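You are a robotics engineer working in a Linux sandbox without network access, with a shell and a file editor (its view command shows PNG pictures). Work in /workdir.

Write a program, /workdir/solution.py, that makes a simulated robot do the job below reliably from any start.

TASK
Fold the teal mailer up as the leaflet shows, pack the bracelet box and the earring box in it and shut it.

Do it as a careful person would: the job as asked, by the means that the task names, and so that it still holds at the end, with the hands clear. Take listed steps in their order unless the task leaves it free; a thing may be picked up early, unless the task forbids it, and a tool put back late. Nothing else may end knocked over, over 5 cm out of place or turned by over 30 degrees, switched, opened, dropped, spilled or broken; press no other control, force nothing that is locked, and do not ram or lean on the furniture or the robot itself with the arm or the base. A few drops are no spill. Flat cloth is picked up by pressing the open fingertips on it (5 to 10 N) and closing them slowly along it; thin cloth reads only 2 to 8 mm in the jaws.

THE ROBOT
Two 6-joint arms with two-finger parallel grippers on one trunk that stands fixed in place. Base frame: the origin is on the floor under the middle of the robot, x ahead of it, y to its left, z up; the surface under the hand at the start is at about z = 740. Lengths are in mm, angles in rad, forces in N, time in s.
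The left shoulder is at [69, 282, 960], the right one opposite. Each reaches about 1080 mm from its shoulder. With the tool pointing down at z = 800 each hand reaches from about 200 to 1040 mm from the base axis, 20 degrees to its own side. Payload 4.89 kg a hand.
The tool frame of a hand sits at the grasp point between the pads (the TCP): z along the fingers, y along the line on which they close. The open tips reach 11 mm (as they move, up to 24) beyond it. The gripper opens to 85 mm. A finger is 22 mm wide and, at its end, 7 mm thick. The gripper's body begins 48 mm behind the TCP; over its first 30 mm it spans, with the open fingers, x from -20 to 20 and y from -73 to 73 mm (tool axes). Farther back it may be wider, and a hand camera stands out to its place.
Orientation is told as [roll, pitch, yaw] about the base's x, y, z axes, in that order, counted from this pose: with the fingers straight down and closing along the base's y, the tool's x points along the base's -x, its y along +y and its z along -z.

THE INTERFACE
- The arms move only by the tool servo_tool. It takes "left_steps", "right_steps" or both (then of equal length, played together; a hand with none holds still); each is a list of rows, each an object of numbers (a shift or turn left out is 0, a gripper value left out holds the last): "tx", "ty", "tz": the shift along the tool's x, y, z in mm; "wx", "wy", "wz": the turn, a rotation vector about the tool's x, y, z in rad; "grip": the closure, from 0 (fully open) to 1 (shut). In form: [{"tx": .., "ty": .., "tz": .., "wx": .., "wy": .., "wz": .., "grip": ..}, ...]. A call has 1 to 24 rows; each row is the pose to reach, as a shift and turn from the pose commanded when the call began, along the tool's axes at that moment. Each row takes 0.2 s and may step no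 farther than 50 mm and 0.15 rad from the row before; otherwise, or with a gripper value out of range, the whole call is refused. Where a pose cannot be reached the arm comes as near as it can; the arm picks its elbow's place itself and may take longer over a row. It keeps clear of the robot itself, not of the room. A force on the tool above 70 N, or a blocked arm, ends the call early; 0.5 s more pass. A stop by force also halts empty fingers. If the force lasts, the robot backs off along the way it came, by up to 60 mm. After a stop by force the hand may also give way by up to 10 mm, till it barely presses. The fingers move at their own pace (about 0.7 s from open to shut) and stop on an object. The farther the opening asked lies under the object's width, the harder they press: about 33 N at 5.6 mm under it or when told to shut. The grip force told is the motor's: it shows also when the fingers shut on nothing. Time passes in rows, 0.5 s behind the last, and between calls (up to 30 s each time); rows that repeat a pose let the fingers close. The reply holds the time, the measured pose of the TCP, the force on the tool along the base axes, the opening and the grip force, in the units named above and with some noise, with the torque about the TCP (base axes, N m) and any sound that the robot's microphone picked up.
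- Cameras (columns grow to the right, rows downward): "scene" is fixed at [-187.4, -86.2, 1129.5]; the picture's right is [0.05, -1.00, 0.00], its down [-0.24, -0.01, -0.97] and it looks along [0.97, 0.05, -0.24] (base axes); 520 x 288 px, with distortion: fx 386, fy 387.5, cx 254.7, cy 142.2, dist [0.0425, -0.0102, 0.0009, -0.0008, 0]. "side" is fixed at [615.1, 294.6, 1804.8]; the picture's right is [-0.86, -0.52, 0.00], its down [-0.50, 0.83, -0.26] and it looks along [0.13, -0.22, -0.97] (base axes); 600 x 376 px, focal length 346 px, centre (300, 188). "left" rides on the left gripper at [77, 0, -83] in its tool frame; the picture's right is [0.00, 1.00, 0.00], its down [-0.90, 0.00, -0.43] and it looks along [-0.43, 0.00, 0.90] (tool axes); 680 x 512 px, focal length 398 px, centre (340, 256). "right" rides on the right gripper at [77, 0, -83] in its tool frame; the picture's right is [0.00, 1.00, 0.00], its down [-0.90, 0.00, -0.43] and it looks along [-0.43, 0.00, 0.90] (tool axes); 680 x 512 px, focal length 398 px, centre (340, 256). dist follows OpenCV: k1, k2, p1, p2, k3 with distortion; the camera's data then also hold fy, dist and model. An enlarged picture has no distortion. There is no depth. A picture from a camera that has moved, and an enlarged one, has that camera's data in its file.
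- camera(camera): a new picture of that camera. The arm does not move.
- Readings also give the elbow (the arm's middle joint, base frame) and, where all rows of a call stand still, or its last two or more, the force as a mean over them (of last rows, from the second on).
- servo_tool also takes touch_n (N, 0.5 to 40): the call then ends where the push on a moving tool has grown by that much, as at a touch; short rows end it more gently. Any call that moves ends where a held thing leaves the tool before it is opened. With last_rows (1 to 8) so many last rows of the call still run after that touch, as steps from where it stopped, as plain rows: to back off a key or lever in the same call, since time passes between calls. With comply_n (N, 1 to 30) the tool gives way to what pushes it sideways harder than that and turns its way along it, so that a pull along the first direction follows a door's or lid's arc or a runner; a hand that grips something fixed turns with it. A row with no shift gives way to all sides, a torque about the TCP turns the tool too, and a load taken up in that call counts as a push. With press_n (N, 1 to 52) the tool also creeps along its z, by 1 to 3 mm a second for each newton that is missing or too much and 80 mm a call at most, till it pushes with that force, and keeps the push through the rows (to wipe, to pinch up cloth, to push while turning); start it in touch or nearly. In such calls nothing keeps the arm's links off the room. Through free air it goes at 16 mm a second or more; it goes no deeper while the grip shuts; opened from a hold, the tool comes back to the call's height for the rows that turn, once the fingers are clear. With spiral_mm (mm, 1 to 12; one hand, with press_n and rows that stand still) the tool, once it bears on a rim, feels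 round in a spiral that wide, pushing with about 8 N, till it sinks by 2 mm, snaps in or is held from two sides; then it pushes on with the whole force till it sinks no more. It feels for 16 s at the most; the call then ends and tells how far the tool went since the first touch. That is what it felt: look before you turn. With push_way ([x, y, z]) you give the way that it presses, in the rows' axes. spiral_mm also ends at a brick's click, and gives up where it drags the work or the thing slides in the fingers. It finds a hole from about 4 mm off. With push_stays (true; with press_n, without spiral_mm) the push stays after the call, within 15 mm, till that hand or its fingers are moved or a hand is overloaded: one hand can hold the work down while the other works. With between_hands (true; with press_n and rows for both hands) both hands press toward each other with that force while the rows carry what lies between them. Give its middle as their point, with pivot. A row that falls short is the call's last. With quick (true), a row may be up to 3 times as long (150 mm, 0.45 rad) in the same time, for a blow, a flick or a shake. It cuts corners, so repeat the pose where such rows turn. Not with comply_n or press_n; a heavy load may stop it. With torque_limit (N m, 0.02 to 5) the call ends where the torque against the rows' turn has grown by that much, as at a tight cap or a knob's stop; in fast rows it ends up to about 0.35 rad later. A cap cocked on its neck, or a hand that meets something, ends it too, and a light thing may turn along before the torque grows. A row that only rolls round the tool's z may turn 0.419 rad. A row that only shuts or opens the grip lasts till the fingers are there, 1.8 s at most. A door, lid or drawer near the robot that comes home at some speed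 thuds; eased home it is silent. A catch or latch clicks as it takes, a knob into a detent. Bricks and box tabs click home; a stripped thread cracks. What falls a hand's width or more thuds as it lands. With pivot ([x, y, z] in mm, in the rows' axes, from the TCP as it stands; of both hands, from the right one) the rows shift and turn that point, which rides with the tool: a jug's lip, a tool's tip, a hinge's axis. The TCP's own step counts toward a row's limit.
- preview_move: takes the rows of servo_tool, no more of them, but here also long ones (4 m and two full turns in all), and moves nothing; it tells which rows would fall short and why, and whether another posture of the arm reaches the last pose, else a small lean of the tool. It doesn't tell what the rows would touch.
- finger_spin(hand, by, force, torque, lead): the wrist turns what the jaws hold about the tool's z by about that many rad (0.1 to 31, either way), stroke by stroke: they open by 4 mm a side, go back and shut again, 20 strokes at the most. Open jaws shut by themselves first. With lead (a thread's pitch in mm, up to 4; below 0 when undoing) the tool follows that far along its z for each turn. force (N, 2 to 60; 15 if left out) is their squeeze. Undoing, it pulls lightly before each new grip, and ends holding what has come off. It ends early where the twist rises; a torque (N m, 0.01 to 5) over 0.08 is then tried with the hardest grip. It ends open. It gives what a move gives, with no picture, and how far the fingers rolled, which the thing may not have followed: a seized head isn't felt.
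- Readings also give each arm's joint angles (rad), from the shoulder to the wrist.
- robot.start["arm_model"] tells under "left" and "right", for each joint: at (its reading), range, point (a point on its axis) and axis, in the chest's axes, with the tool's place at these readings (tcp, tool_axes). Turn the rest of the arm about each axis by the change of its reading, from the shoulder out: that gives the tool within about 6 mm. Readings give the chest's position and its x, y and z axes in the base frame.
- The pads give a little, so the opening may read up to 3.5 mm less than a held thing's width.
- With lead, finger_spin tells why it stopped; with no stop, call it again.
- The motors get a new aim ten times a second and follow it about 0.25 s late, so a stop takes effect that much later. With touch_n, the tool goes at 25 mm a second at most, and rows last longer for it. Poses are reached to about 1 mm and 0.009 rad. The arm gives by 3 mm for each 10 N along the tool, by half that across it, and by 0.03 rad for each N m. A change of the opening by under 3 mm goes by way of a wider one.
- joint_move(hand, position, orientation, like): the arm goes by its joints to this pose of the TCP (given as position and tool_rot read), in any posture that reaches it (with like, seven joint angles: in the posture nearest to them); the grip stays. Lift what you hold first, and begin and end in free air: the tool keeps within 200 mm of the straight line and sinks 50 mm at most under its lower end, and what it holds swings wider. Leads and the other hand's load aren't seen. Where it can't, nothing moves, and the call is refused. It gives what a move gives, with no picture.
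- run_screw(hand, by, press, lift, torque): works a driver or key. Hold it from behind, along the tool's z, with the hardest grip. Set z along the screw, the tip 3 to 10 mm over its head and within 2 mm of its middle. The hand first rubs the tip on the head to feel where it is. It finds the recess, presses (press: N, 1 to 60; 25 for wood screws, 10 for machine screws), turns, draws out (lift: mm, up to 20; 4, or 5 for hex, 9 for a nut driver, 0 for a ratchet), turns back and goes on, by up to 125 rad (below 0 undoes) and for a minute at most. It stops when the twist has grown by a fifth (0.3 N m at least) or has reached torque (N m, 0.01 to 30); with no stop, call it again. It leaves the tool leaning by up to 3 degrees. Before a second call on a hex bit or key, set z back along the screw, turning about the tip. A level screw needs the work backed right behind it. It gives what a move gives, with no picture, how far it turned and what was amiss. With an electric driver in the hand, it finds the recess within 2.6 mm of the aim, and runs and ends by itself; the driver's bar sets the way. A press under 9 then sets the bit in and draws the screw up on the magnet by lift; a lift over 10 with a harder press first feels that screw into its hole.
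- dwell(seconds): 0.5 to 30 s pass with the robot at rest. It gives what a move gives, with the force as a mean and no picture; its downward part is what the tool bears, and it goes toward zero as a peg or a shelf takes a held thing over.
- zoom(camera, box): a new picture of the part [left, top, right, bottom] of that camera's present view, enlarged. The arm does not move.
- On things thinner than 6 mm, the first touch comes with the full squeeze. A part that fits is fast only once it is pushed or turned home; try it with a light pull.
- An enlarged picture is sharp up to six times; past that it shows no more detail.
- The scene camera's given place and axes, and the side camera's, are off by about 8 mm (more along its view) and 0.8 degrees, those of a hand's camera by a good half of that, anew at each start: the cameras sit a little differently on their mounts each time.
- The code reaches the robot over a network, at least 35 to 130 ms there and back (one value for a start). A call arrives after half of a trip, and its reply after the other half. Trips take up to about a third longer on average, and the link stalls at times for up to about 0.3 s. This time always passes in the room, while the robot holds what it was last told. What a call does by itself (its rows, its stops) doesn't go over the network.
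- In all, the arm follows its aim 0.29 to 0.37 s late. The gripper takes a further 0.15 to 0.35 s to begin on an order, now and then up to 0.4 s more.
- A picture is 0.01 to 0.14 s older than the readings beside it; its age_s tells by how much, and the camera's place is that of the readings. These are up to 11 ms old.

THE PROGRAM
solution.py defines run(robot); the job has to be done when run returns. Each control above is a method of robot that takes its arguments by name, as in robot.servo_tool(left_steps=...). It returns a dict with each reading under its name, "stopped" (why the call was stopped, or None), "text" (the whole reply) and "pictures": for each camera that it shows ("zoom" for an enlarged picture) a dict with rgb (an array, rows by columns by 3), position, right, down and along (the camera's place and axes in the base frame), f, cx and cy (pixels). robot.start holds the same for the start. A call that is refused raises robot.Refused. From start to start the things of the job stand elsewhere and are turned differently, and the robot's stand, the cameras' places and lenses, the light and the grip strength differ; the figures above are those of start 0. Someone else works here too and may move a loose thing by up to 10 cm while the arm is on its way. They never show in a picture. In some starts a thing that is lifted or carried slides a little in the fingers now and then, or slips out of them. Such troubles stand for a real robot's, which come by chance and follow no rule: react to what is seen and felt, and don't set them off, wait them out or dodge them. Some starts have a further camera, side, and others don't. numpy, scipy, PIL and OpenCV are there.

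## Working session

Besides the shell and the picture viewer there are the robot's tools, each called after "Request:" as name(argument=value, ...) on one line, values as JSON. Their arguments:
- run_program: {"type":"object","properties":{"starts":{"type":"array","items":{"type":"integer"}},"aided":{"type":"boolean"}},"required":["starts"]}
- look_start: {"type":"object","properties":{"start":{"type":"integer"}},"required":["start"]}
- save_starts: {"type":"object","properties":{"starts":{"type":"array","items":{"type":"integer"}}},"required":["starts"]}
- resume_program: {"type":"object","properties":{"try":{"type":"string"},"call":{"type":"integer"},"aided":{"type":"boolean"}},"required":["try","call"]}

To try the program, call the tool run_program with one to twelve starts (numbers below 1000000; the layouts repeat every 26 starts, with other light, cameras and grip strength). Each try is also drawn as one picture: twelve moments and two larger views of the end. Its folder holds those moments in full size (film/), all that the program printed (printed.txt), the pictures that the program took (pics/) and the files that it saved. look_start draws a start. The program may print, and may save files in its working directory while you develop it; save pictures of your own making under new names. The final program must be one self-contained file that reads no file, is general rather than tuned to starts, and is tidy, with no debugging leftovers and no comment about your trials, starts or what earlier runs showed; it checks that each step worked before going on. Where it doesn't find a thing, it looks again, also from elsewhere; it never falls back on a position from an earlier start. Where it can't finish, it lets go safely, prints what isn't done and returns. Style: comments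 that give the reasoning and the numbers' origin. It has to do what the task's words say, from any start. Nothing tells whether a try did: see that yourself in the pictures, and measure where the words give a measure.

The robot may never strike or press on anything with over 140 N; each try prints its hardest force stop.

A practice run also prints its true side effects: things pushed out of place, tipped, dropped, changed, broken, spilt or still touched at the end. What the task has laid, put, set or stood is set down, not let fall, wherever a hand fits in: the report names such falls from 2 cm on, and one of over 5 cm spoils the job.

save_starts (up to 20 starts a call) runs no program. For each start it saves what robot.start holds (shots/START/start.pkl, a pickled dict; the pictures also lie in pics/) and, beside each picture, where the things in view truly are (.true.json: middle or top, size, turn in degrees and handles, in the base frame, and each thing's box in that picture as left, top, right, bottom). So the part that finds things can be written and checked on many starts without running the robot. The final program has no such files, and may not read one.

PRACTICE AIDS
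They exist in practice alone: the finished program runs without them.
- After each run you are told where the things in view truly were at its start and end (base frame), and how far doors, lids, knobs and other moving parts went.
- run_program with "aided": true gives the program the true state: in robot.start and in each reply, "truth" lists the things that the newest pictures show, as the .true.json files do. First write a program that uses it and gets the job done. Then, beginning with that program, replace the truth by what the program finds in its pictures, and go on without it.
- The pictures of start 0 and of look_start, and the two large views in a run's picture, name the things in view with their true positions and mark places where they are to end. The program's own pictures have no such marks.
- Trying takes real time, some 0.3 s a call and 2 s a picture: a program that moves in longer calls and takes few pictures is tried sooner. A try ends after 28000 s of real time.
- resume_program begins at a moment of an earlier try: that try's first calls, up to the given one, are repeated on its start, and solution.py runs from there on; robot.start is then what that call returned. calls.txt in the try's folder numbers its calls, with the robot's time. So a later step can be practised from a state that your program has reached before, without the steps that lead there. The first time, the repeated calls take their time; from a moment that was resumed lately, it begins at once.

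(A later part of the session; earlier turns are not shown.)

View /workdir/dev/m_side0.png

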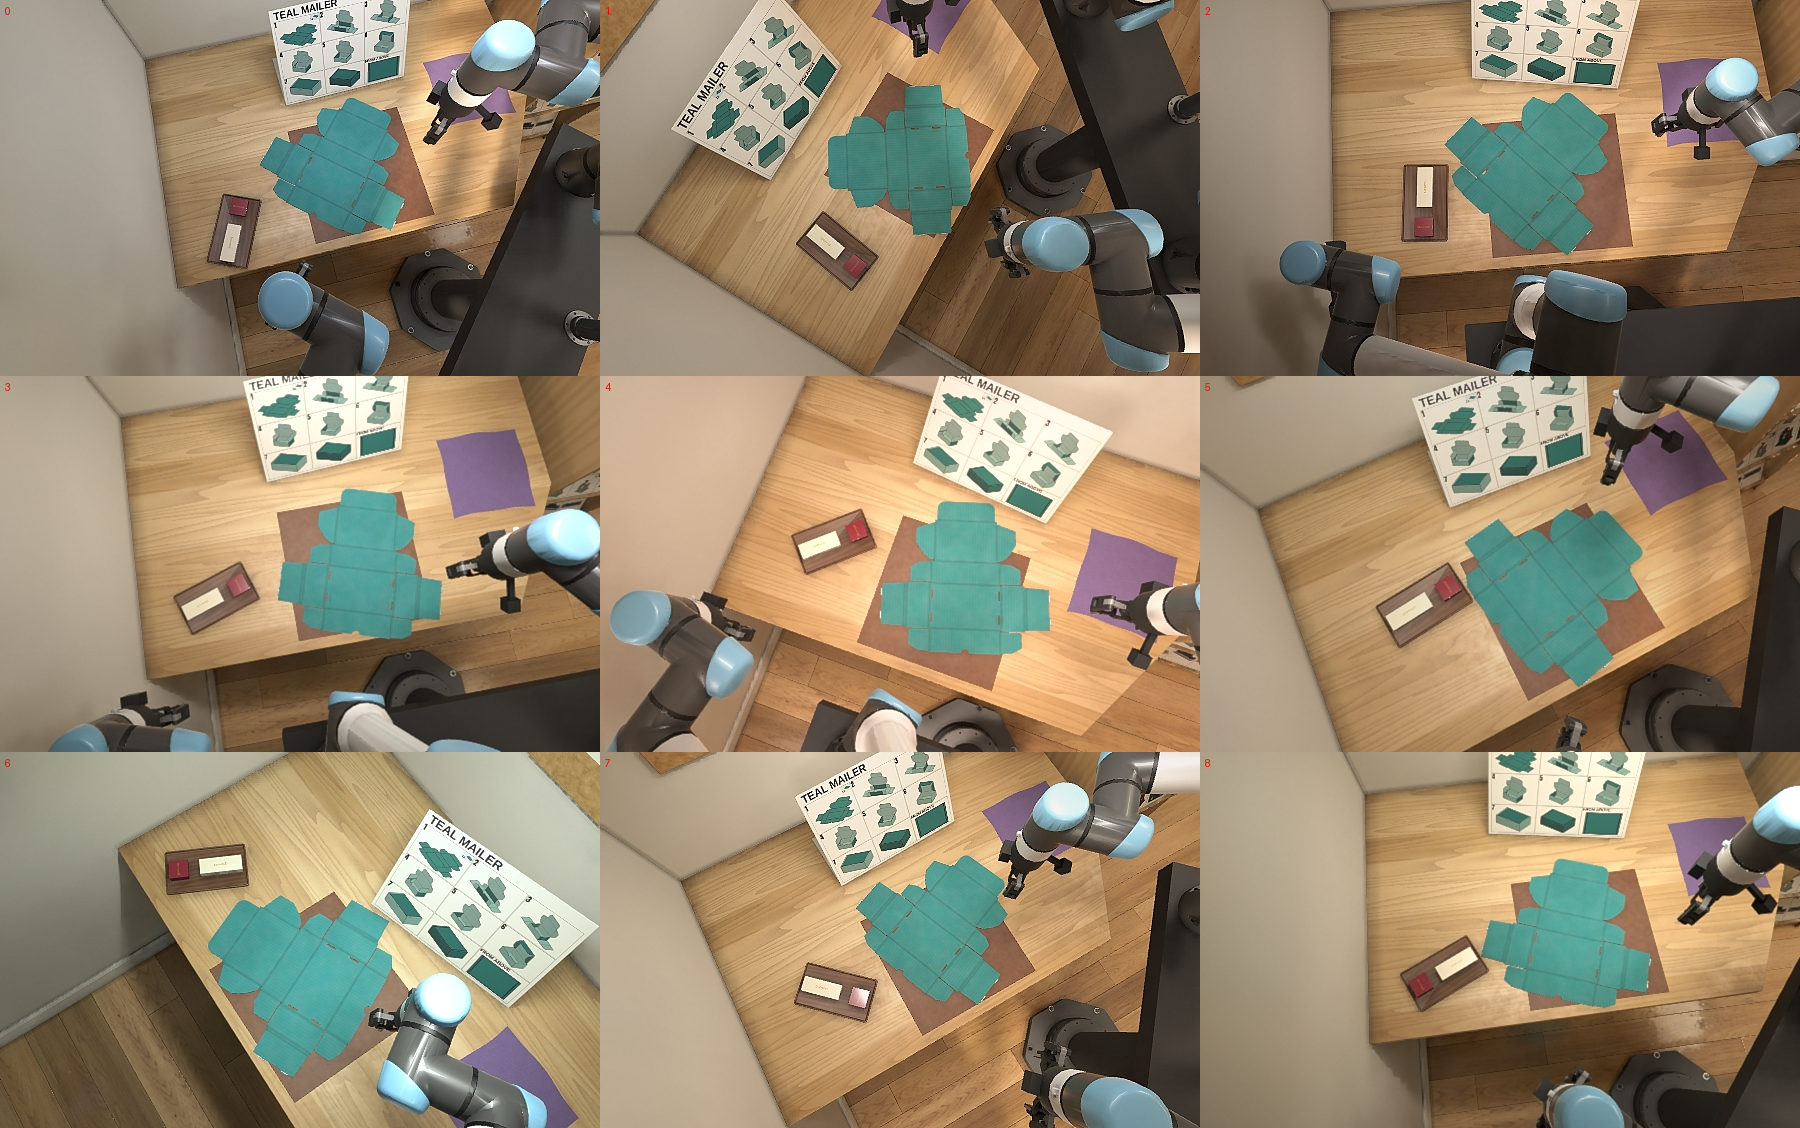

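View /workdir/dev/m_side1.png

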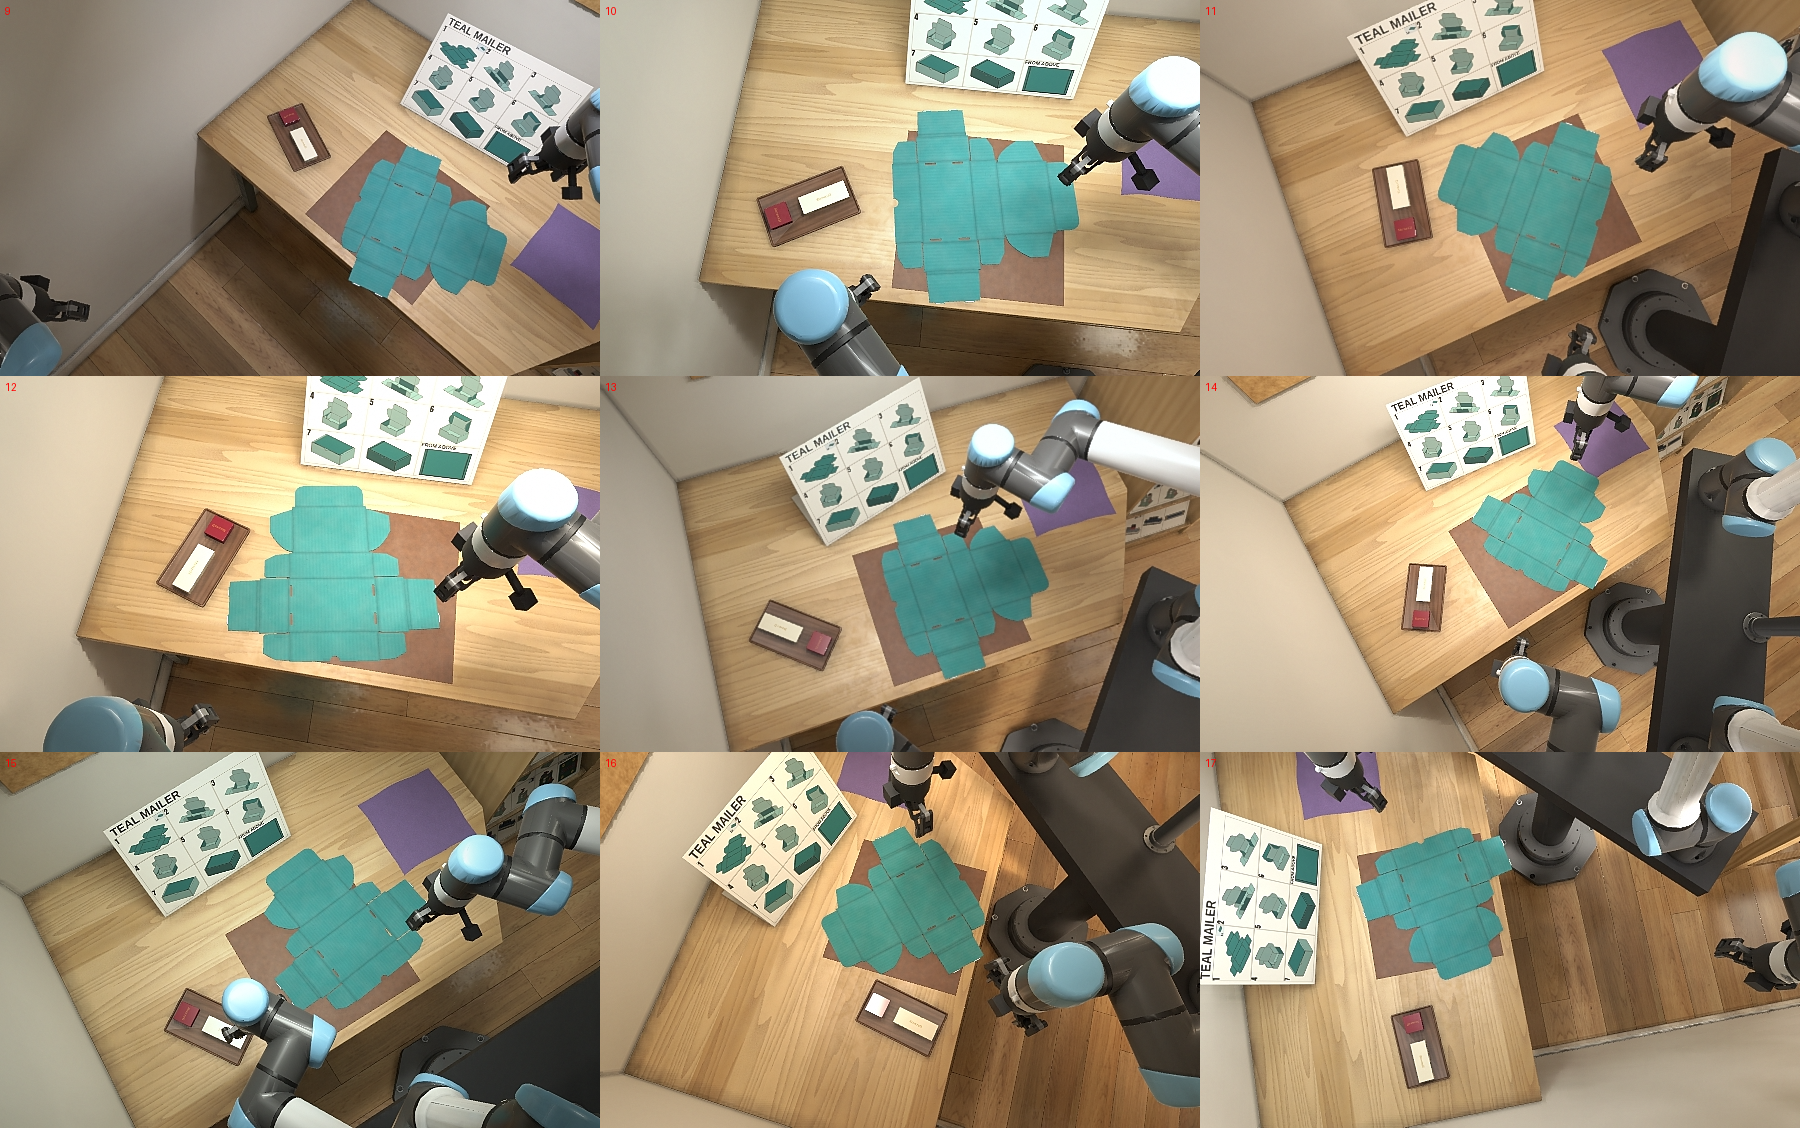

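View /workdir/dev/m_side2.png

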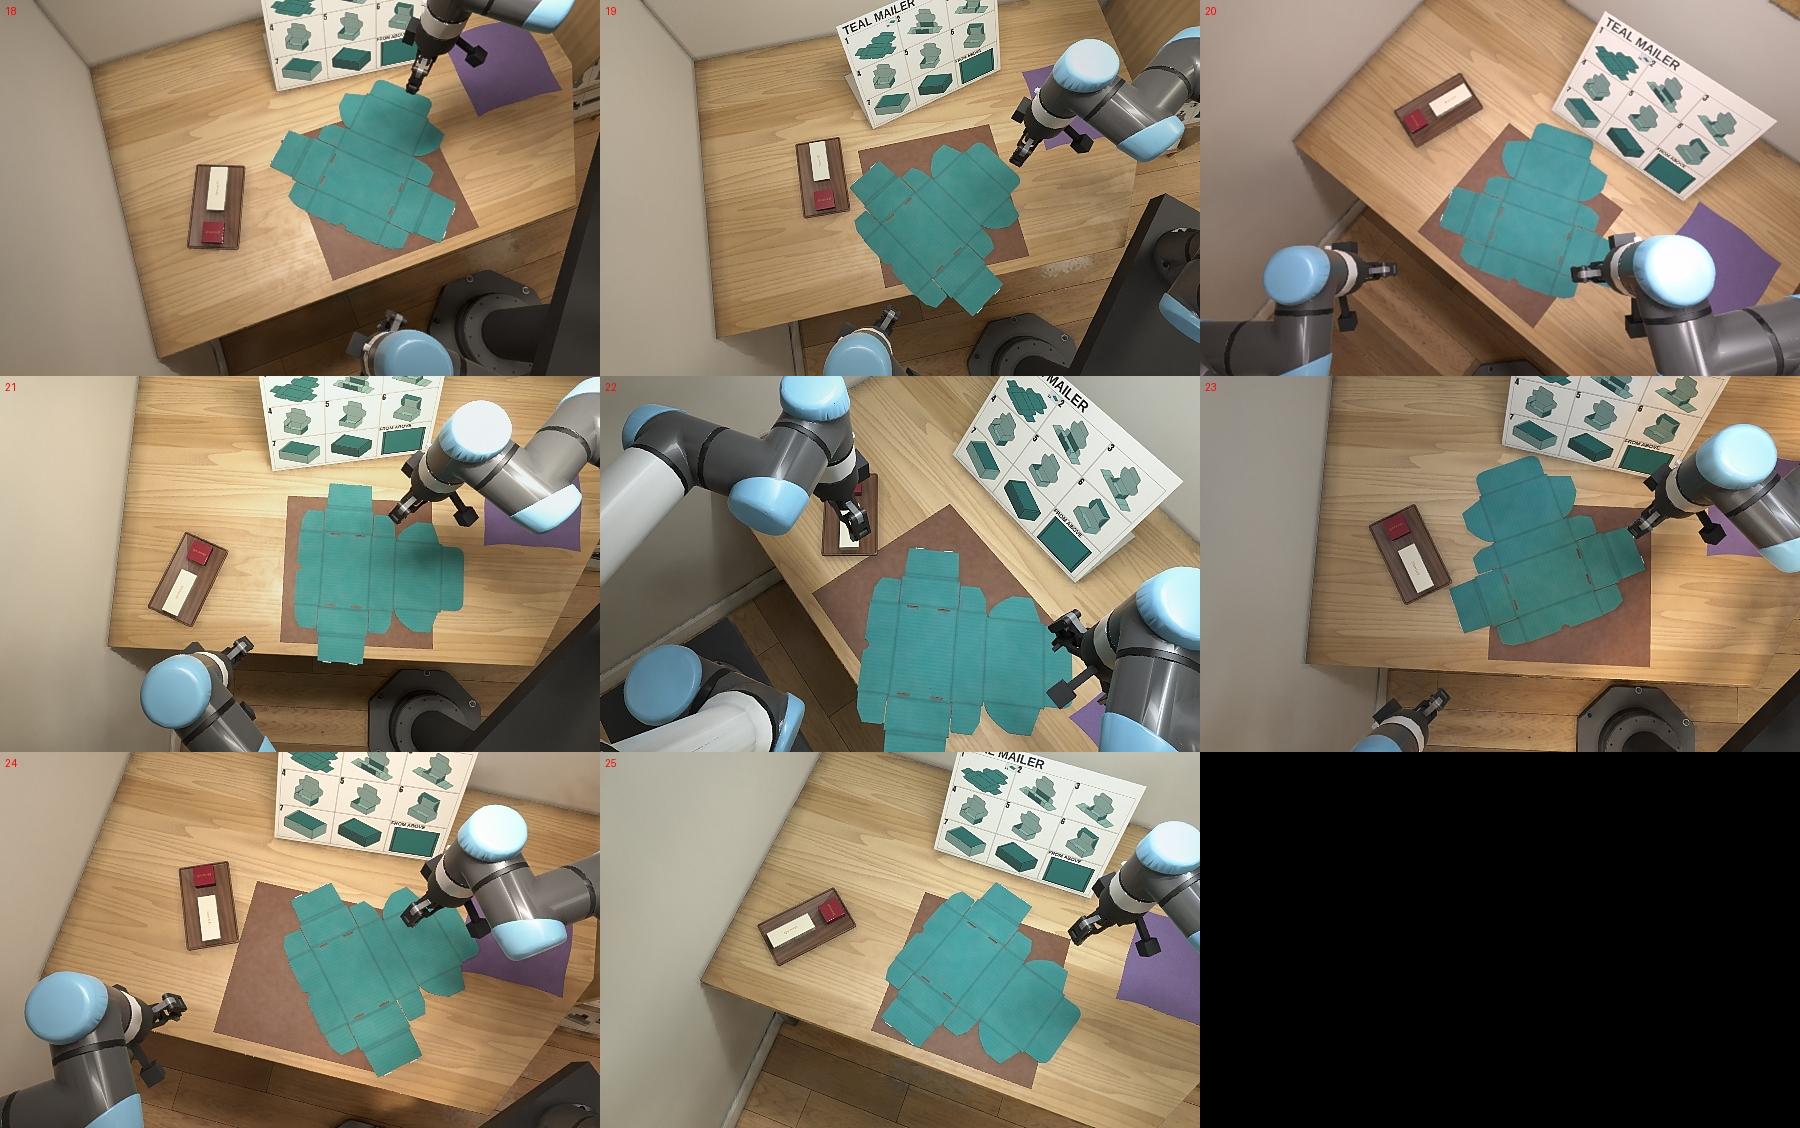

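View /workdir/dev/m_scene0.png

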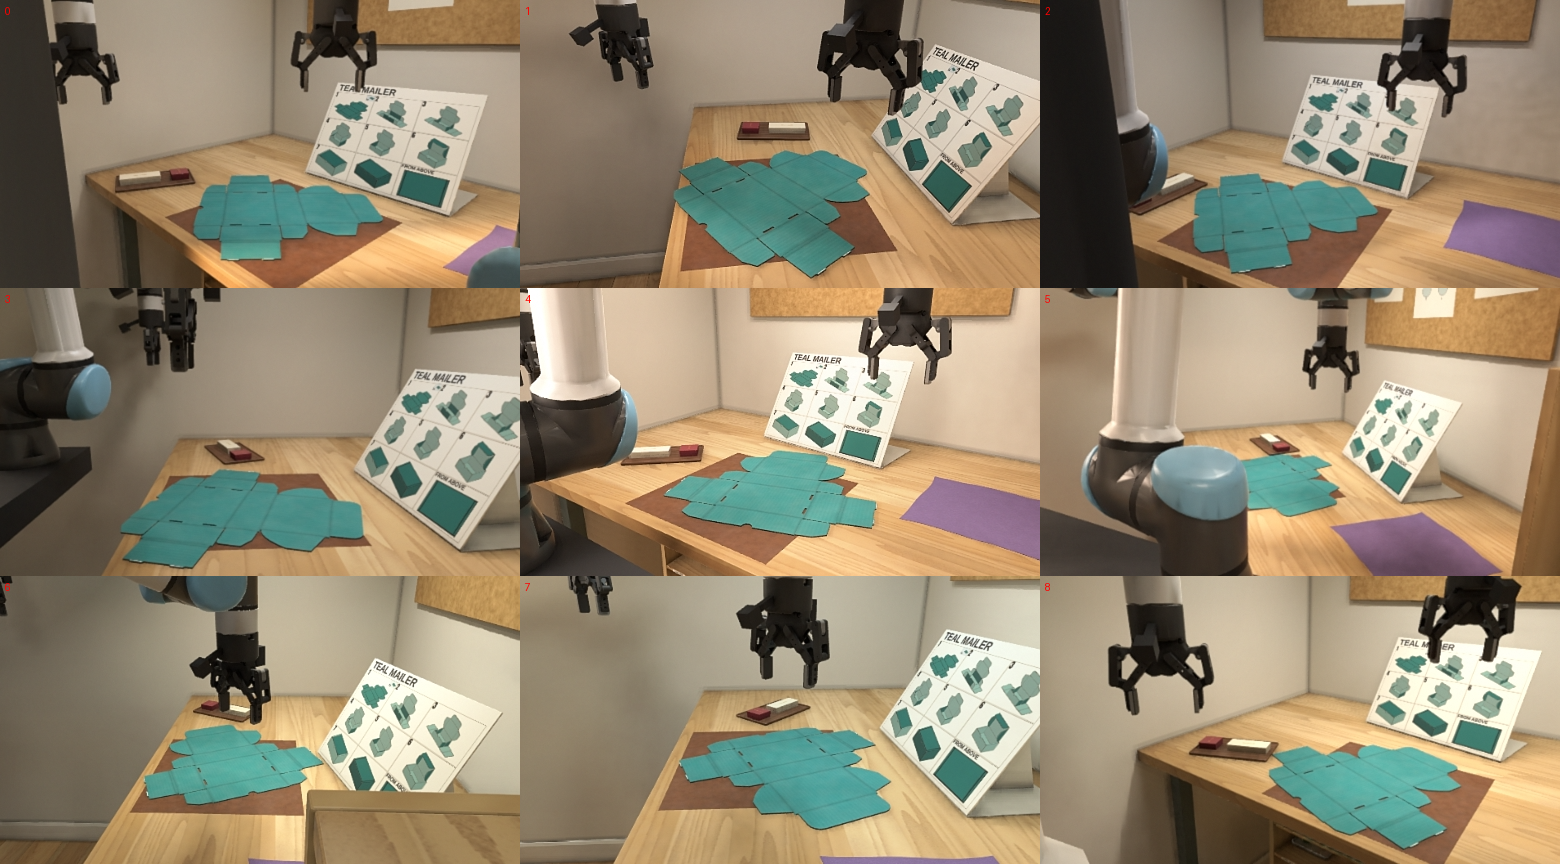

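```bash
cd /workdir && cat > solution.py <<'E'
import numpy as np, json
def run(robot):
    r=robot.start
    print(json.dumps(r['truth']))
    print([k for k in r])
    print(dir(robot))
    for b in ([240,60,400,185],[262,72,330,115],[305,72,385,115],[250,100,325,135],[305,100,385,140],[240,120,320,175],[300,125,380,180]):
        robot.zoom(camera='scene',box=b)
    r=robot.zoom(camera='side',box=[305,0,520,150])
    for b in ([330,0,400,50],[375,10,445,70],[425,35,500,90],[315,35,385,85],[360,45,430,105],[410,70,480,120]):
        robot.zoom(camera='side',box=b)
    r=robot.zoom(camera='side',box=[265,110,465,295])
    print(r['text'])
    print(json.dumps(r['truth']))
E
```

```text
(no output)
```

Request:
run_program(starts=[4], aided=true)

```text
start 4: the program ran to its end; ended at 1 s after 15 calls; force stops 0; side effects: none; picture: runs/003_start4/film.png
truly, at the start (base frame, mm): teal mailer middle [519.0, 273.0, 741.0], turned -73.0 degrees; bracelet box middle [545.0, 709.0, 753.0], turned 131.0 degrees; teal mailer inside top [523.0, 274.0, 743.0], turned -73.0 degrees; earring box middle [617.0, 626.0, 753.0], turned 41.0 degrees; teal mailer right inner wall middle [577.0, 83.0, 741.0], turned to 0.0 degrees (shut 90.0, open 0.0); teal mailer right wall top middle [567.0, 115.0, 741.0], turned to 0.0 degrees (shut 90.0, open 0.0); teal mailer right outer wall middle [556.0, 149.0, 741.0], turned to 0.0 degrees (shut 90.0, open 0.0); teal mailer right front ear middle [467.0, 130.0, 741.0], turned to -0.0 degrees (shut 90.0, open 0.0); teal mailer right back ear middle [642.0, 183.0, 741.0], turned to 0.0 degrees (shut 90.0, open 0.0); purple cloth middle [727.0, -124.0, 740.0], its own corners [[599.0, 7.0, 741.0], [594.0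, -242.0, 741.0], [847.0, -249.0, 741.0], [851.0, 0.0, 742.0]], 100% lying open; wooden order tray middle [571.0, 679.0, 744.0], turned 41.0 degrees; teal mailer front wall middle [430.0, 246.0, 741.0], turned to 0.0 degrees (shut 90.0, open 0.0); teal mailer right lid wing middle [728.0, 221.0, 741.0], turned to 0.0 degrees (shut 90.0, open 0.0); teal mailer back wall middle [608.0, 300.0, 741.0], turned to -0.0 degrees (shut 90.0, open 0.0); teal mailer left inner wall middle [461.0, 464.0, 741.0], turned to 0.0 degrees (shut 90.0, open 0.0); teal mailer lid middle [695.0, 327.0, 741.0], turned to 0.0 degrees (shut 90.0, open 0.0)
truly, at the end (base frame, mm): teal mailer middle [519.0, 273.0, 741.0], turned -73.0 degrees; bracelet box middle [545.0, 709.0, 753.0], turned 131.0 degrees; teal mailer inside top [523.0, 274.0, 743.0], turned -73.0 degrees; earring box middle [617.0, 626.0, 753.0], turned 41.0 degrees; teal mailer right inner wall middle [577.0, 83.0, 741.0], turned to 0.0 degrees (shut 90.0, open 0.0); teal mailer right wall top middle [567.0, 115.0, 741.0], turned to 0.0 degrees (shut 90.0, open 0.0); teal mailer right outer wall middle [556.0, 149.0, 741.0], turned to 0.0 degrees (shut 90.0, open 0.0); teal mailer right front ear middle [467.0, 130.0, 741.0], turned to -0.0 degrees (shut 90.0, open 0.0); teal mailer right back ear middle [642.0, 183.0, 741.0], turned to 0.0 degrees (shut 90.0, open 0.0); purple cloth middle [727.0, -124.0, 740.0], its own corners [[599.0, 7.0, 741.0], [594.0, -242.0, 741.0], [847.0, -249.0, 741.0], [851.0, 0.0, 742.0]], 100% lying open; wooden order tray middle [571.0, 679.0, 744.0], turned 41.0 degrees; teal mailer front wall middle [430.0, 246.0, 741.0], turned to 0.0 degrees (shut 90.0, open 0.0); teal mailer right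 lid wing middle [728.0, 221.0, 741.0], turned to 0.0 degrees (shut 90.0, open 0.0); teal mailer back wall middle [608.0, 300.0, 741.0], turned to -0.0 degrees (shut 90.0, open 0.0); teal mailer left inner wall middle [461.0, 464.0, 741.0], turned to 0.0 degrees (shut 90.0, open 0.0); teal mailer lid middle [695.0, 327.0, 741.0], turned to 0.0 degrees (shut 90.0, open 0.0)
truly, parts that move: teal mailer right inner wall turns from 90 (shut) to 0 (open) degrees: 0 at the start, 0 to 0 on the way, 0 at the end; teal mailer right wall top turns from 90 (shut) to 0 (open) degrees: 0 at the start, 0 to 0 on the way, 0 at the end; teal mailer right outer wall turns from 90 (shut) to 0 (open) degrees: 0 at the start, 0 to 0 on the way, 0 at the end; teal mailer right front ear turns from 90 (shut) to 0 (open) degrees: -0 at the start, -0 to -0 on the way, -0 at the end; teal mailer right back ear turns from 90 (shut) to 0 (open) degrees: 0 at the start, 0 to 0 on the way, 0 at the end; teal mailer front wall turns from 90 (shut) to 0 (open) degrees: 0 at the start, 0 to 0 on the way, 0 at the end; teal mailer right lid wing turns from 90 (shut) to 0 (open) degrees: 0 at the start, 0 to 0 on the way, 0 at the end; teal mailer back wall turns from 90 (shut) to 0 (open) degrees: -0 at the start, -0 to -0 on the way, -0 at the end
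al mailer right inner wall", "centre": [577.0, 83.0, 741.0], "handles": [[583.0, 60.0, 741.0]], "moves": "turns", "axis": [-0.96, -0.29, 0.0], "pivot": [568.0, 112.0, 741.0], "now": 0.0, "shut_open": [90.0, 0.0]}, {"name": "teal mailer right wall top", "centre": [567.0, 115.0, 741.0], "moves": "turns", "axis": [-0.96, -0.29, 0.0], "pivot": [566.0, 119.0, 741.0], "now": 0.0, "shut_open": [90.0, 0.0]}, {"name": "teal mailer right outer wall", "centre": [556.0, 149.0, 741.0], "moves": "turns", "axis": [-0.96, -0.29, 0.0], "pivot": [547.0, 179.0, 741.0], "now": 0.0, "shut_open": [90.0, 0.0]}, {"name": "teal mailer right front ear", "centre": [467.0, 130.0, 741.0], "handles": [[477.0, 110.0, 741.0]], "moves": "turns", "axis": [-0.96, -0.29, 0.0], "pivot": [457.0, 155.0, 741.0], "now": -0.0, "shut_open": [90.0, 0.0]}, {"name": "teal mailer right back ear", "centre": [642.0, 183.0, 741.0], "handles": [[645.0, 160.0, 741.0]], "moves": "turns", "axis": [-0.96, -0.29, 0.0], "pivot": [636.0, 210.0, 741.0], "now": 0.0, "shut_open": [90.0, 0.0]}, {"name": "purple cloth", "centre": [727.0, -124.0, 740.0], "corners": [[599.0, 7.0, 741.0], [594.0, -242.0, 741.0], [847.0, -249.0, 741.0], [851.0, 0.0, 742.0]], "top_z": 742.0, "own_corners": [[599.0, 7.0, 741.0], [594.0, -242.0, 741.0], [847.0, -249.0, 741.0], [851.0, 0.0, 742.0]], "lies_open": 1.0}, {"name": "wooden order tray", "centre": [571.0, 679.0, 744.0], "size": [125.0, 215.0, 8.0], "yaw": 41.0, "tilt": 0, "foot_top_z": [740.0, 748.0]}, {"name": "teal mailer front wall", "centre": [430.0, 246.0, 741.0], "moves": "turns", "axis": [-0.29, 0.96, 0.0], "pivot": [460.0, 255.0, 741.0], "now": 0.0, "shut_open": [90.0, 0.0]}, {"name": "teal mailer right lid wing", "centre": [728.0, 221.0, 741.0], "handles": [[747.0, 203.0, 741.0]], "moves":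 "turns", "axis": [-0.96, -0.29, 0.0], "pivot": [719.0, 243.0, 741.0], "now": 0.0, "shut_open": [90.0, 0.0]}, {"name": "teal mailer back wall", "centre": [608.0, 300.0, 741.0], "moves": "turns", "axis": [0.29, -0.96, 0.0], "pivot": [578.0, 291.0, 741.0], "now": -0.0, "shut_open": [90.0, 0.0]}, {"name": "teal mailer left inner wall", "centre": [461.0, 464.0, 741.0], "handles": [[454.0, 486.0, 741.0]], "moves": "turns", "axis": [0.96, 0.29, 0.0], "pivot": [470.0, 434.0, 741.0], "now": 0.0, "shut_open": [90.0, 0.0]}, {"name": "teal mailer lid", "centre": [695.0, 327.0, 741.0], "moves": "turns", "axis": [0.29, -0.96, 0.0], "pivot": [638.0, 309.0, 741.0], "now": 0.0, "shut_open": [90.0, 0.0]}]
```

```bash
cd /workdir && ls -R runs/003_start4 | head -70; cat runs/003_start4/calls.txt; cut -c1-600 runs/003_start4/printed.txt
```

```text
runs/003_start4:
calls.txt
film
film.png
pics
printed.txt
solution.py

runs/003_start4/film:
00_0s.png
01_0s.png
02_0s.png
03_0s.png
04_0s.png
05_0s.png
06_1s.png
07_1s.png
08_1s.png
09_1s.png
10_1s.png
11_1s.png

runs/003_start4/pics:
000_left.json
000_left.png
000_right.json
000_right.png
000_scene.json
000_scene.png
000_side.json
000_side.png
001_zoom.json
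001_zoom.png
002_zoom.json
002_zoom.png
003_zoom.json
003_zoom.png
004_zoom.json
004_zoom.png
005_zoom.json
005_zoom.png
006_zoom.json
006_zoom.png
007_zoom.json
007_zoom.png
008_zoom.json
008_zoom.png
009_zoom.json
009_zoom.png
010_zoom.json
010_zoom.png
011_zoom.json
011_zoom.png
012_zoom.json
012_zoom.png
013_zoom.json
013_zoom.png
014_zoom.json
014_zoom.png
015_zoom.json
015_zoom.png
1 0.1 s zoom
2 0.2 s zoom
3 0.2 s zoom
4 0.3 s zoom
5 0.4 s zoom
6 0.5 s zoom
7 0.6 s zoom
8 0.6 s zoom
9 0.9 s zoom
10 1.0 s zoom
11 1.1 s zoom
12 1.2 s zoom
13 1.3 s zoom
14 1.3 s zoom
15 1.4 s zoom
[{"name": "teal mailer", "centre": [519.0, 273.0, 741.0], "size": [196.0, 123.0, 3.0], "yaw": -73.0, "tilt": 0, "foot_top_z": [740.0, 743.0]}, {"name": "bracelet box", "centre": [545.0, 709.0, 753.0], "size": [110.0, 42.0, 19.0], "yaw": 131.0, "tilt": 0, "foot_top_z": [744.0, 763.0]}, {"name": "teal mailer inside", "top": [523.0, 274.0, 743.0], "size": [152.0, 96.0], "yaw": -73.0}, {"name": "earring box", "centre": [617.0, 626.0, 753.0], "size": [50.0, 50.0, 19.0], "yaw": 41.0, "tilt": 0, "foot_top_z": [744.0, 763.0]}, {"name": "teal mailer right inner wall", "centre": [577.0, 83.0, 741.0], "h
['stopped', 'text', 'time', 'left_position', 'left_tool_rot', 'left_ft_force', 'left_torque', 'left_grip_width', 'left_gripper_force', 'left_joint angles', 'left_elbow', 'right_position', 'right_tool_rot', 'right_ft_force', 'right_torque', 'right_grip_width', 'right_gripper_force', 'right_joint angles', 'right_elbow', 'chest position', 'chest axes', 'truth', 'pictures', 'arm_model']
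['Refused', '__class__', '__delattr__', '__dict__', '__dir__', '__doc__', '__eq__', '__firstlineno__', '__format__', '__ge__', '__getattr__', '__getattribute__', '__getstate__', '__gt__', '__hash__', '__init__', '__init_subclass__', '__le__', '__lt__', '__module__', '__ne__', '__new__', '__reduce__', '__reduce_ex__', '__repr__', '__setattr__', '__sizeof__', '__static_attributes__', '__str__', '__subclasshook__', '__weakref__', '_answer', '_n', 'start']
2.03 times; it has an f, cx and cy of its own
[{"name": "teal mailer", "centre": [519.0, 273.0, 741.0], "size": [196.0, 123.0, 3.0], "yaw": -73.0, "tilt": 0, "foot_top_z": [740.0, 743.0]}, {"name": "bracelet box", "centre": [545.0, 709.0, 753.0], "size": [110.0, 42.0, 19.0], "yaw": 131.0, "tilt": 0, "foot_top_z": [744.0, 763.0]}, {"name": "teal mailer inside", "top": [523.0, 274.0, 743.0], "size": [152.0, 96.0], "yaw": -73.0}, {"name": "earring box", "centre": [617.0, 626.0, 753.0], "size": [50.0, 50.0, 19.0], "yaw": 41.0, "tilt": 0, "foot_top_z": [744.0, 763.0]}, {"name": "teal mailer right inner wall", "centre": [577.0, 83.0, 741.0], "h
```

View /workdir/runs/003_start4/pics/001_zoom.png

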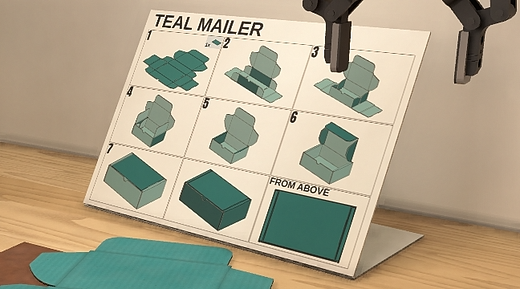

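```bash
cd /workdir && cat > dev/mont.py <<'E'
import sys
from PIL import Image, ImageDraw
def mont(files,out,cols=3,scale=1.0):
    ims=[Image.open(f).convert('RGB') for f in files]
    ims=[im.resize((int(im.width*scale),int(im.height*scale)),Image.LANCZOS) for im in ims]
    w=max(i.width for i in ims);h=max(i.height for i in ims)
    M=Image.new('RGB',(cols*w,(len(ims)+cols-1)//cols*h))
    for i,im in enumerate(ims):
        ImageDraw.Draw(im).text((3,3),files[i].split('/')[-1],fill=(255,0,0))
        M.paste(im,(i%cols*w,i//cols*h))
    M.save(out)
if __name__=='__main__':
    mont(sys.argv[4:],sys.argv[1],int(sys.argv[2]),float(sys.argv[3]))
E
python3 dev/mont.py dev/a.png 3 1 runs/003_start4/pics/0{09,10,11,12,13,14}_zoom.png
```

```text
(no output)
```

View /workdir/dev/a.png

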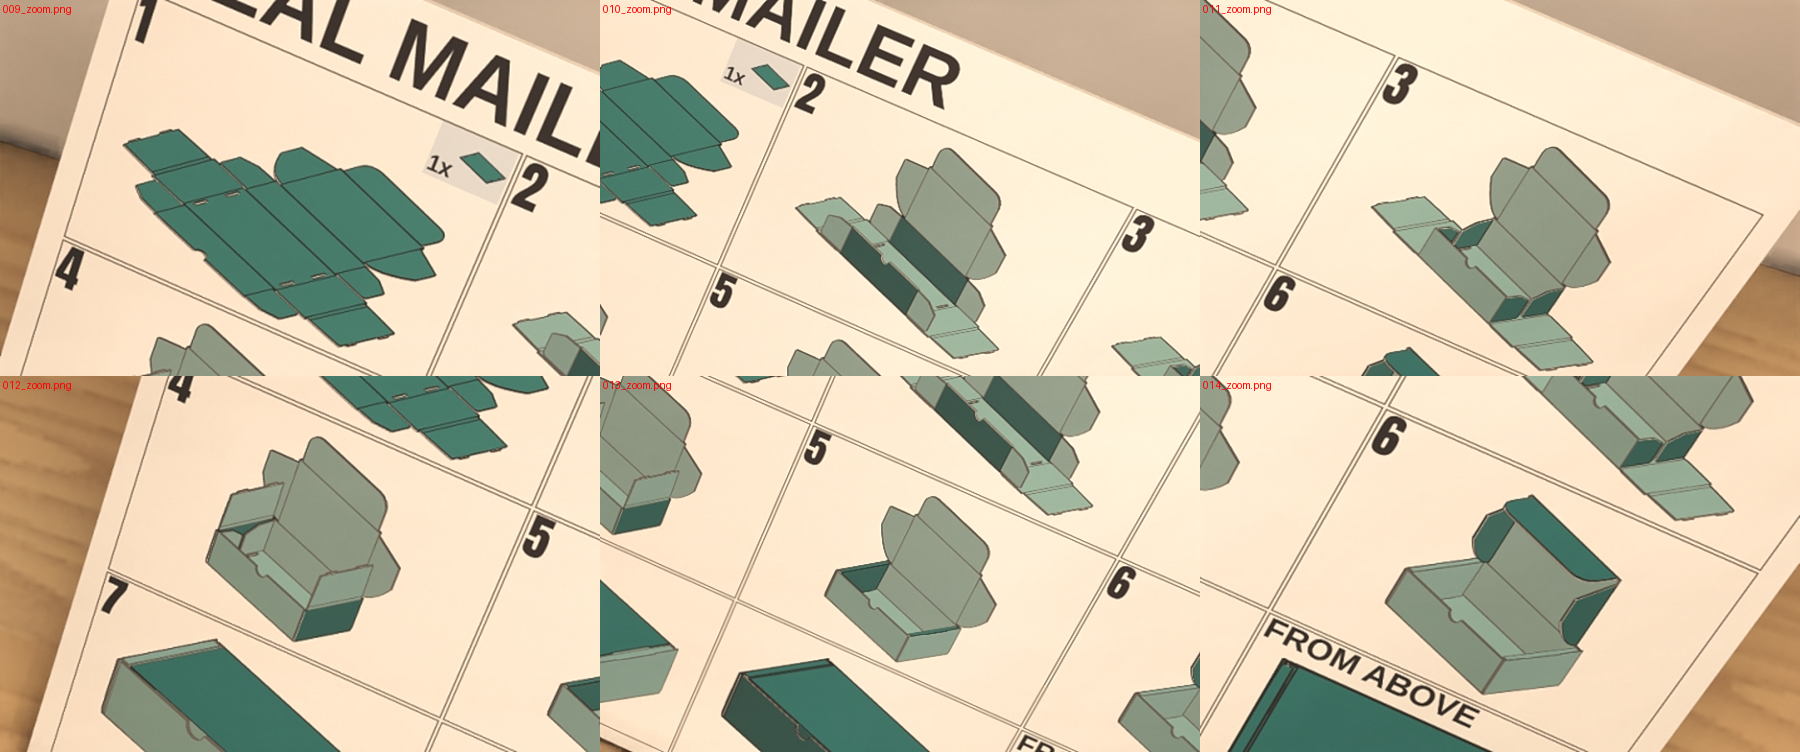

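View /workdir/runs/003_start4/pics/015_zoom.png

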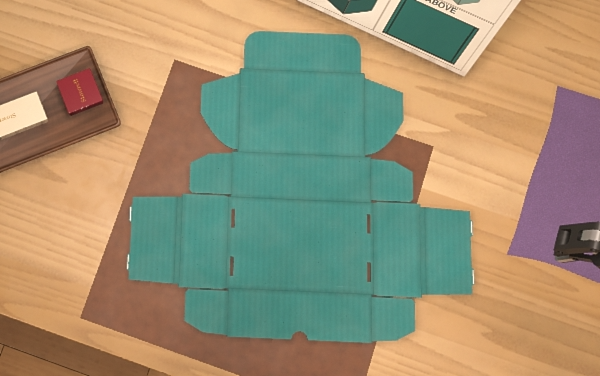

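View /workdir/runs/003_start4/film.png

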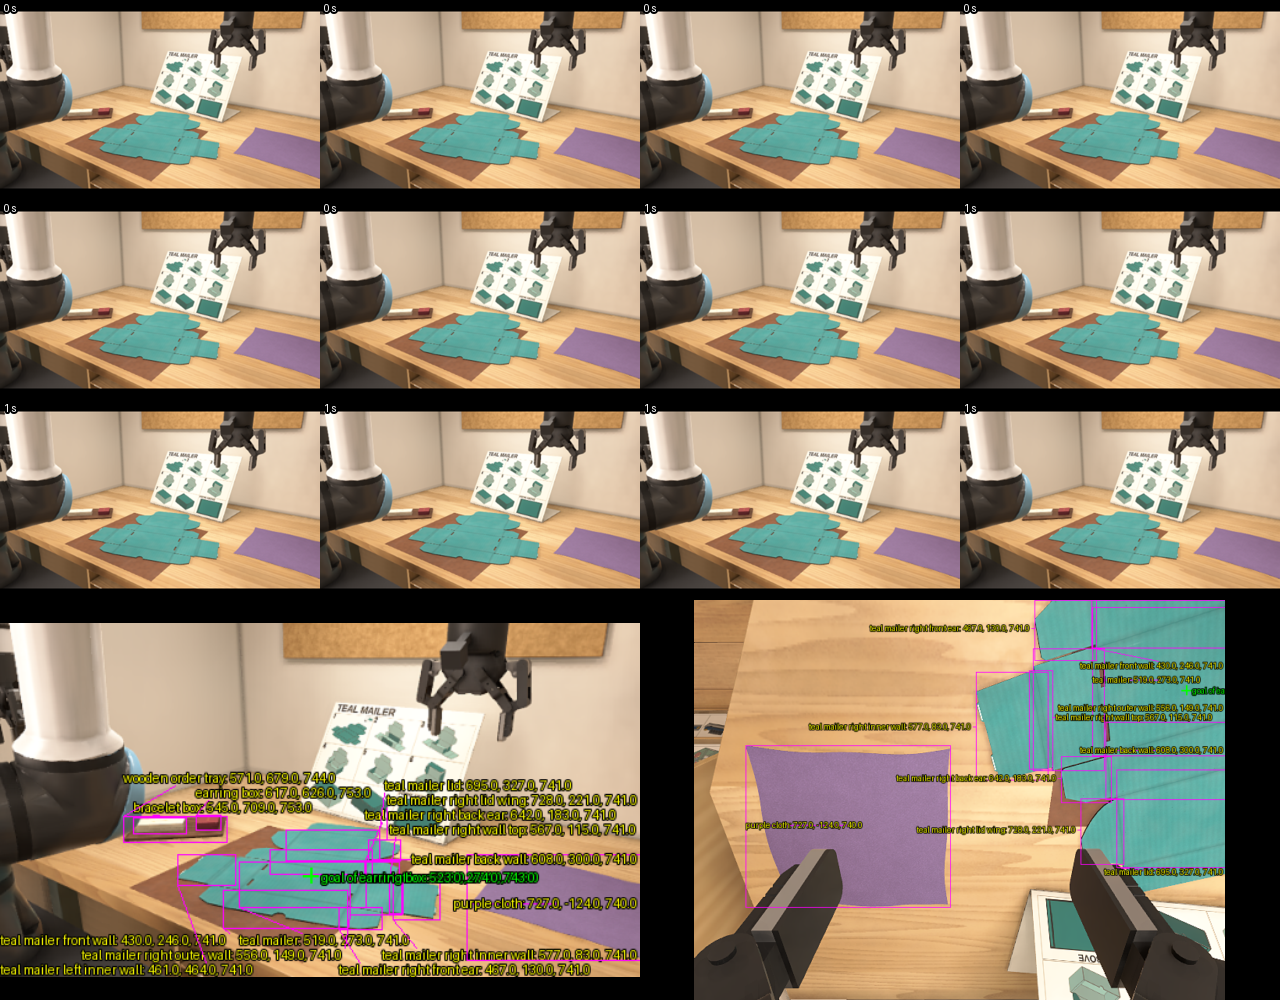

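```bash
cd /workdir && cat > dev/geom.py <<'E'
import json,glob,pickle,numpy as np,collections
A=collections.defaultdict(list)
O=collections.defaultdict(list)
for s in range(26):
    T={}
    for f in glob.glob(f'shots/{s}/pics/*.true.json'):
        for t in json.load(open(f))['things']: T[t['name']]=t
    m=T['teal mailer'];c=np.array(m['centre']);a=np.radians(m['yaw'])
    R=np.array([[np.cos(a),-np.sin(a),0],[np.sin(a),np.cos(a),0],[0,0,1]])
    for n,t in T.items():
        if 'pivot' in t and 'teal' in n:
            A[n].append(np.r_[R.T@(t['pivot']-c),R.T@(t['centre']-c),R.T@t['axis'],R.T@(t['handles'][0]-c) if 'handles' in t else [np.nan]*3])
        else: O[n].append((s,t))
np.set_printoptions(precision=1,suppress=True,linewidth=200)
for n in sorted(A): print(n,len(A[n]),np.mean(A[n],0))
for n in O: print(n,len(O[n]),O[n][0])
E
python3 dev/geom.py
```

```text
teal mailer back wall 24 [ 0.  61.6  0.   0.2 93.1  0.   1.  -0.   0.   nan  nan  nan]
teal mailer front wall 18 [  0.1 -61.3   0.   -0.1 -92.7   0.   -1.   -0.    0.    nan   nan   nan]
teal mailer left back ear 18 [ -94.5   94.1    0.1 -122.2   92.1    0.1    0.     1.     0.  -144.3   88.2    0.1]
teal mailer left front ear 15 [ -95.1  -93.6    0.  -122.4  -91.5    0.     0.     1.     0.  -144.6  -87.5    0. ]
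teal mailer left inner wall 15 [-168.1    0.5    0.  -199.1    0.5    0.     0.     1.     0.  -222.4    0.6    0. ]
teal mailer left lid wing 12 [ -86.6  182.9    0.1 -110.1  185.6    0.1    0.     1.     0.  -132.5  198.4    0.1]
teal mailer left outer wall 18 [ -98.2    0.1    0.  -130.     0.4    0.     0.     1.     0.     nan    nan    nan]
teal mailer left wall top 17 [-161.3    0.4    0.  -164.8    0.4    0.     0.     1.     0.     nan    nan    nan]
teal mailer lid 19 [  0.3 124.5   0.1   0.2 184.4   0.1   1.   -0.    0.    nan   nan   nan]
teal mailer right back ear 24 [ 94.9  93.8   0.  122.5  91.6   0.   -0.   -1.    0.  144.5  87.6   0. ]
teal mailer right front ear 19 [ 94.7 -93.8   0.1 122.2 -91.6   0.1  -0.   -1.    0.  144.4 -87.8   0.1]
teal mailer right inner wall 17 [168.    0.    0.  199.   -0.    0.   -0.   -1.    0.  222.2  -0.2   0. ]
teal mailer right lid wing 21 [ 87.2 182.7   0.  110.7 185.3   0.   -0.   -1.   -0.  133.3 198.1   0. ]
teal mailer right outer wall 20 [ 98.2  -0.1   0.  129.7  -0.    0.   -0.   -1.    0.    nan   nan   nan]
teal mailer right wall top 20 [161.1  -0.1   0.  164.9  -0.2   0.   -0.   -1.    0.    nan   nan   nan]
teal mailer tuck flap 16 [  0.3 244.1   0.1   0.4 272.1   0.1   1.   -0.    0.    0.5 292.4   0.2]
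teal mailer 26 (0, {'name': 'teal mailer', 'centre': [694.0, -24.0, 741.0], 'size': [196.0, 123.0, 3.0], 'yaw': -176.0, 'tilt': 0, 'foot_top_z': [740.0, 743.0], 'box': [0, 138, 78, 322]})
bracelet box 26 (0, {'name': 'bracelet box', 'centre': [854.0, 300.0, 753.0], 'size': [110.0, 42.0, 19.0], 'yaw': 111.0, 'tilt': 0, 'foot_top_z': [744.0, 763.0], 'box': [266, 339, 375, 406]})
teal mailer inside 26 (0, {'name': 'teal mailer inside', 'top': [695.0, -28.0, 743.0], 'size': [152.0, 96.0], 'yaw': -176.0})
earring box 26 (0, {'name': 'earring box', 'centre': [894.0, 198.0, 753.0], 'size': [50.0, 50.0, 19.0], 'yaw': 21.0, 'tilt': 0, 'foot_top_z': [744.0, 763.0], 'box': [199, 374, 262, 427]})
wooden order tray 7 (0, {'name': 'wooden order tray', 'centre': [869.0, 263.0, 744.0], 'size': [125.0, 215.0, 8.0], 'yaw': 21.0, 'tilt': 0, 'foot_top_z': [740.0, 748.0], 'box': [188, 304, 395, 439]})
purple cloth 5 (2, {'name': 'purple cloth', 'centre': [727.0, -174.0, 740.0], 'corners': [[599.0, -43.0, 741.0], [594.0, -292.0, 741.0], [847.0, -299.0, 741.0], [851.0, -50.0, 742.0]], 'top_z': 742.0, 'own_corners': [[599.0, -43.0, 741.0], [594.0, -292.0, 741.0], [847.0, -299.0, 741.0], [851.0, -50.0, 742.0]], 'lies_open': 1.0})
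mailer leaflet 6 (5, {'name': 'mailer leaflet', 'centre': [885.0, -517.0, 873.0], 'size': [420.0, 193.0, 265.0], 'yaw': -140.0, 'tilt': 0, 'foot_top_z': [740.0, 1005.0]})
```

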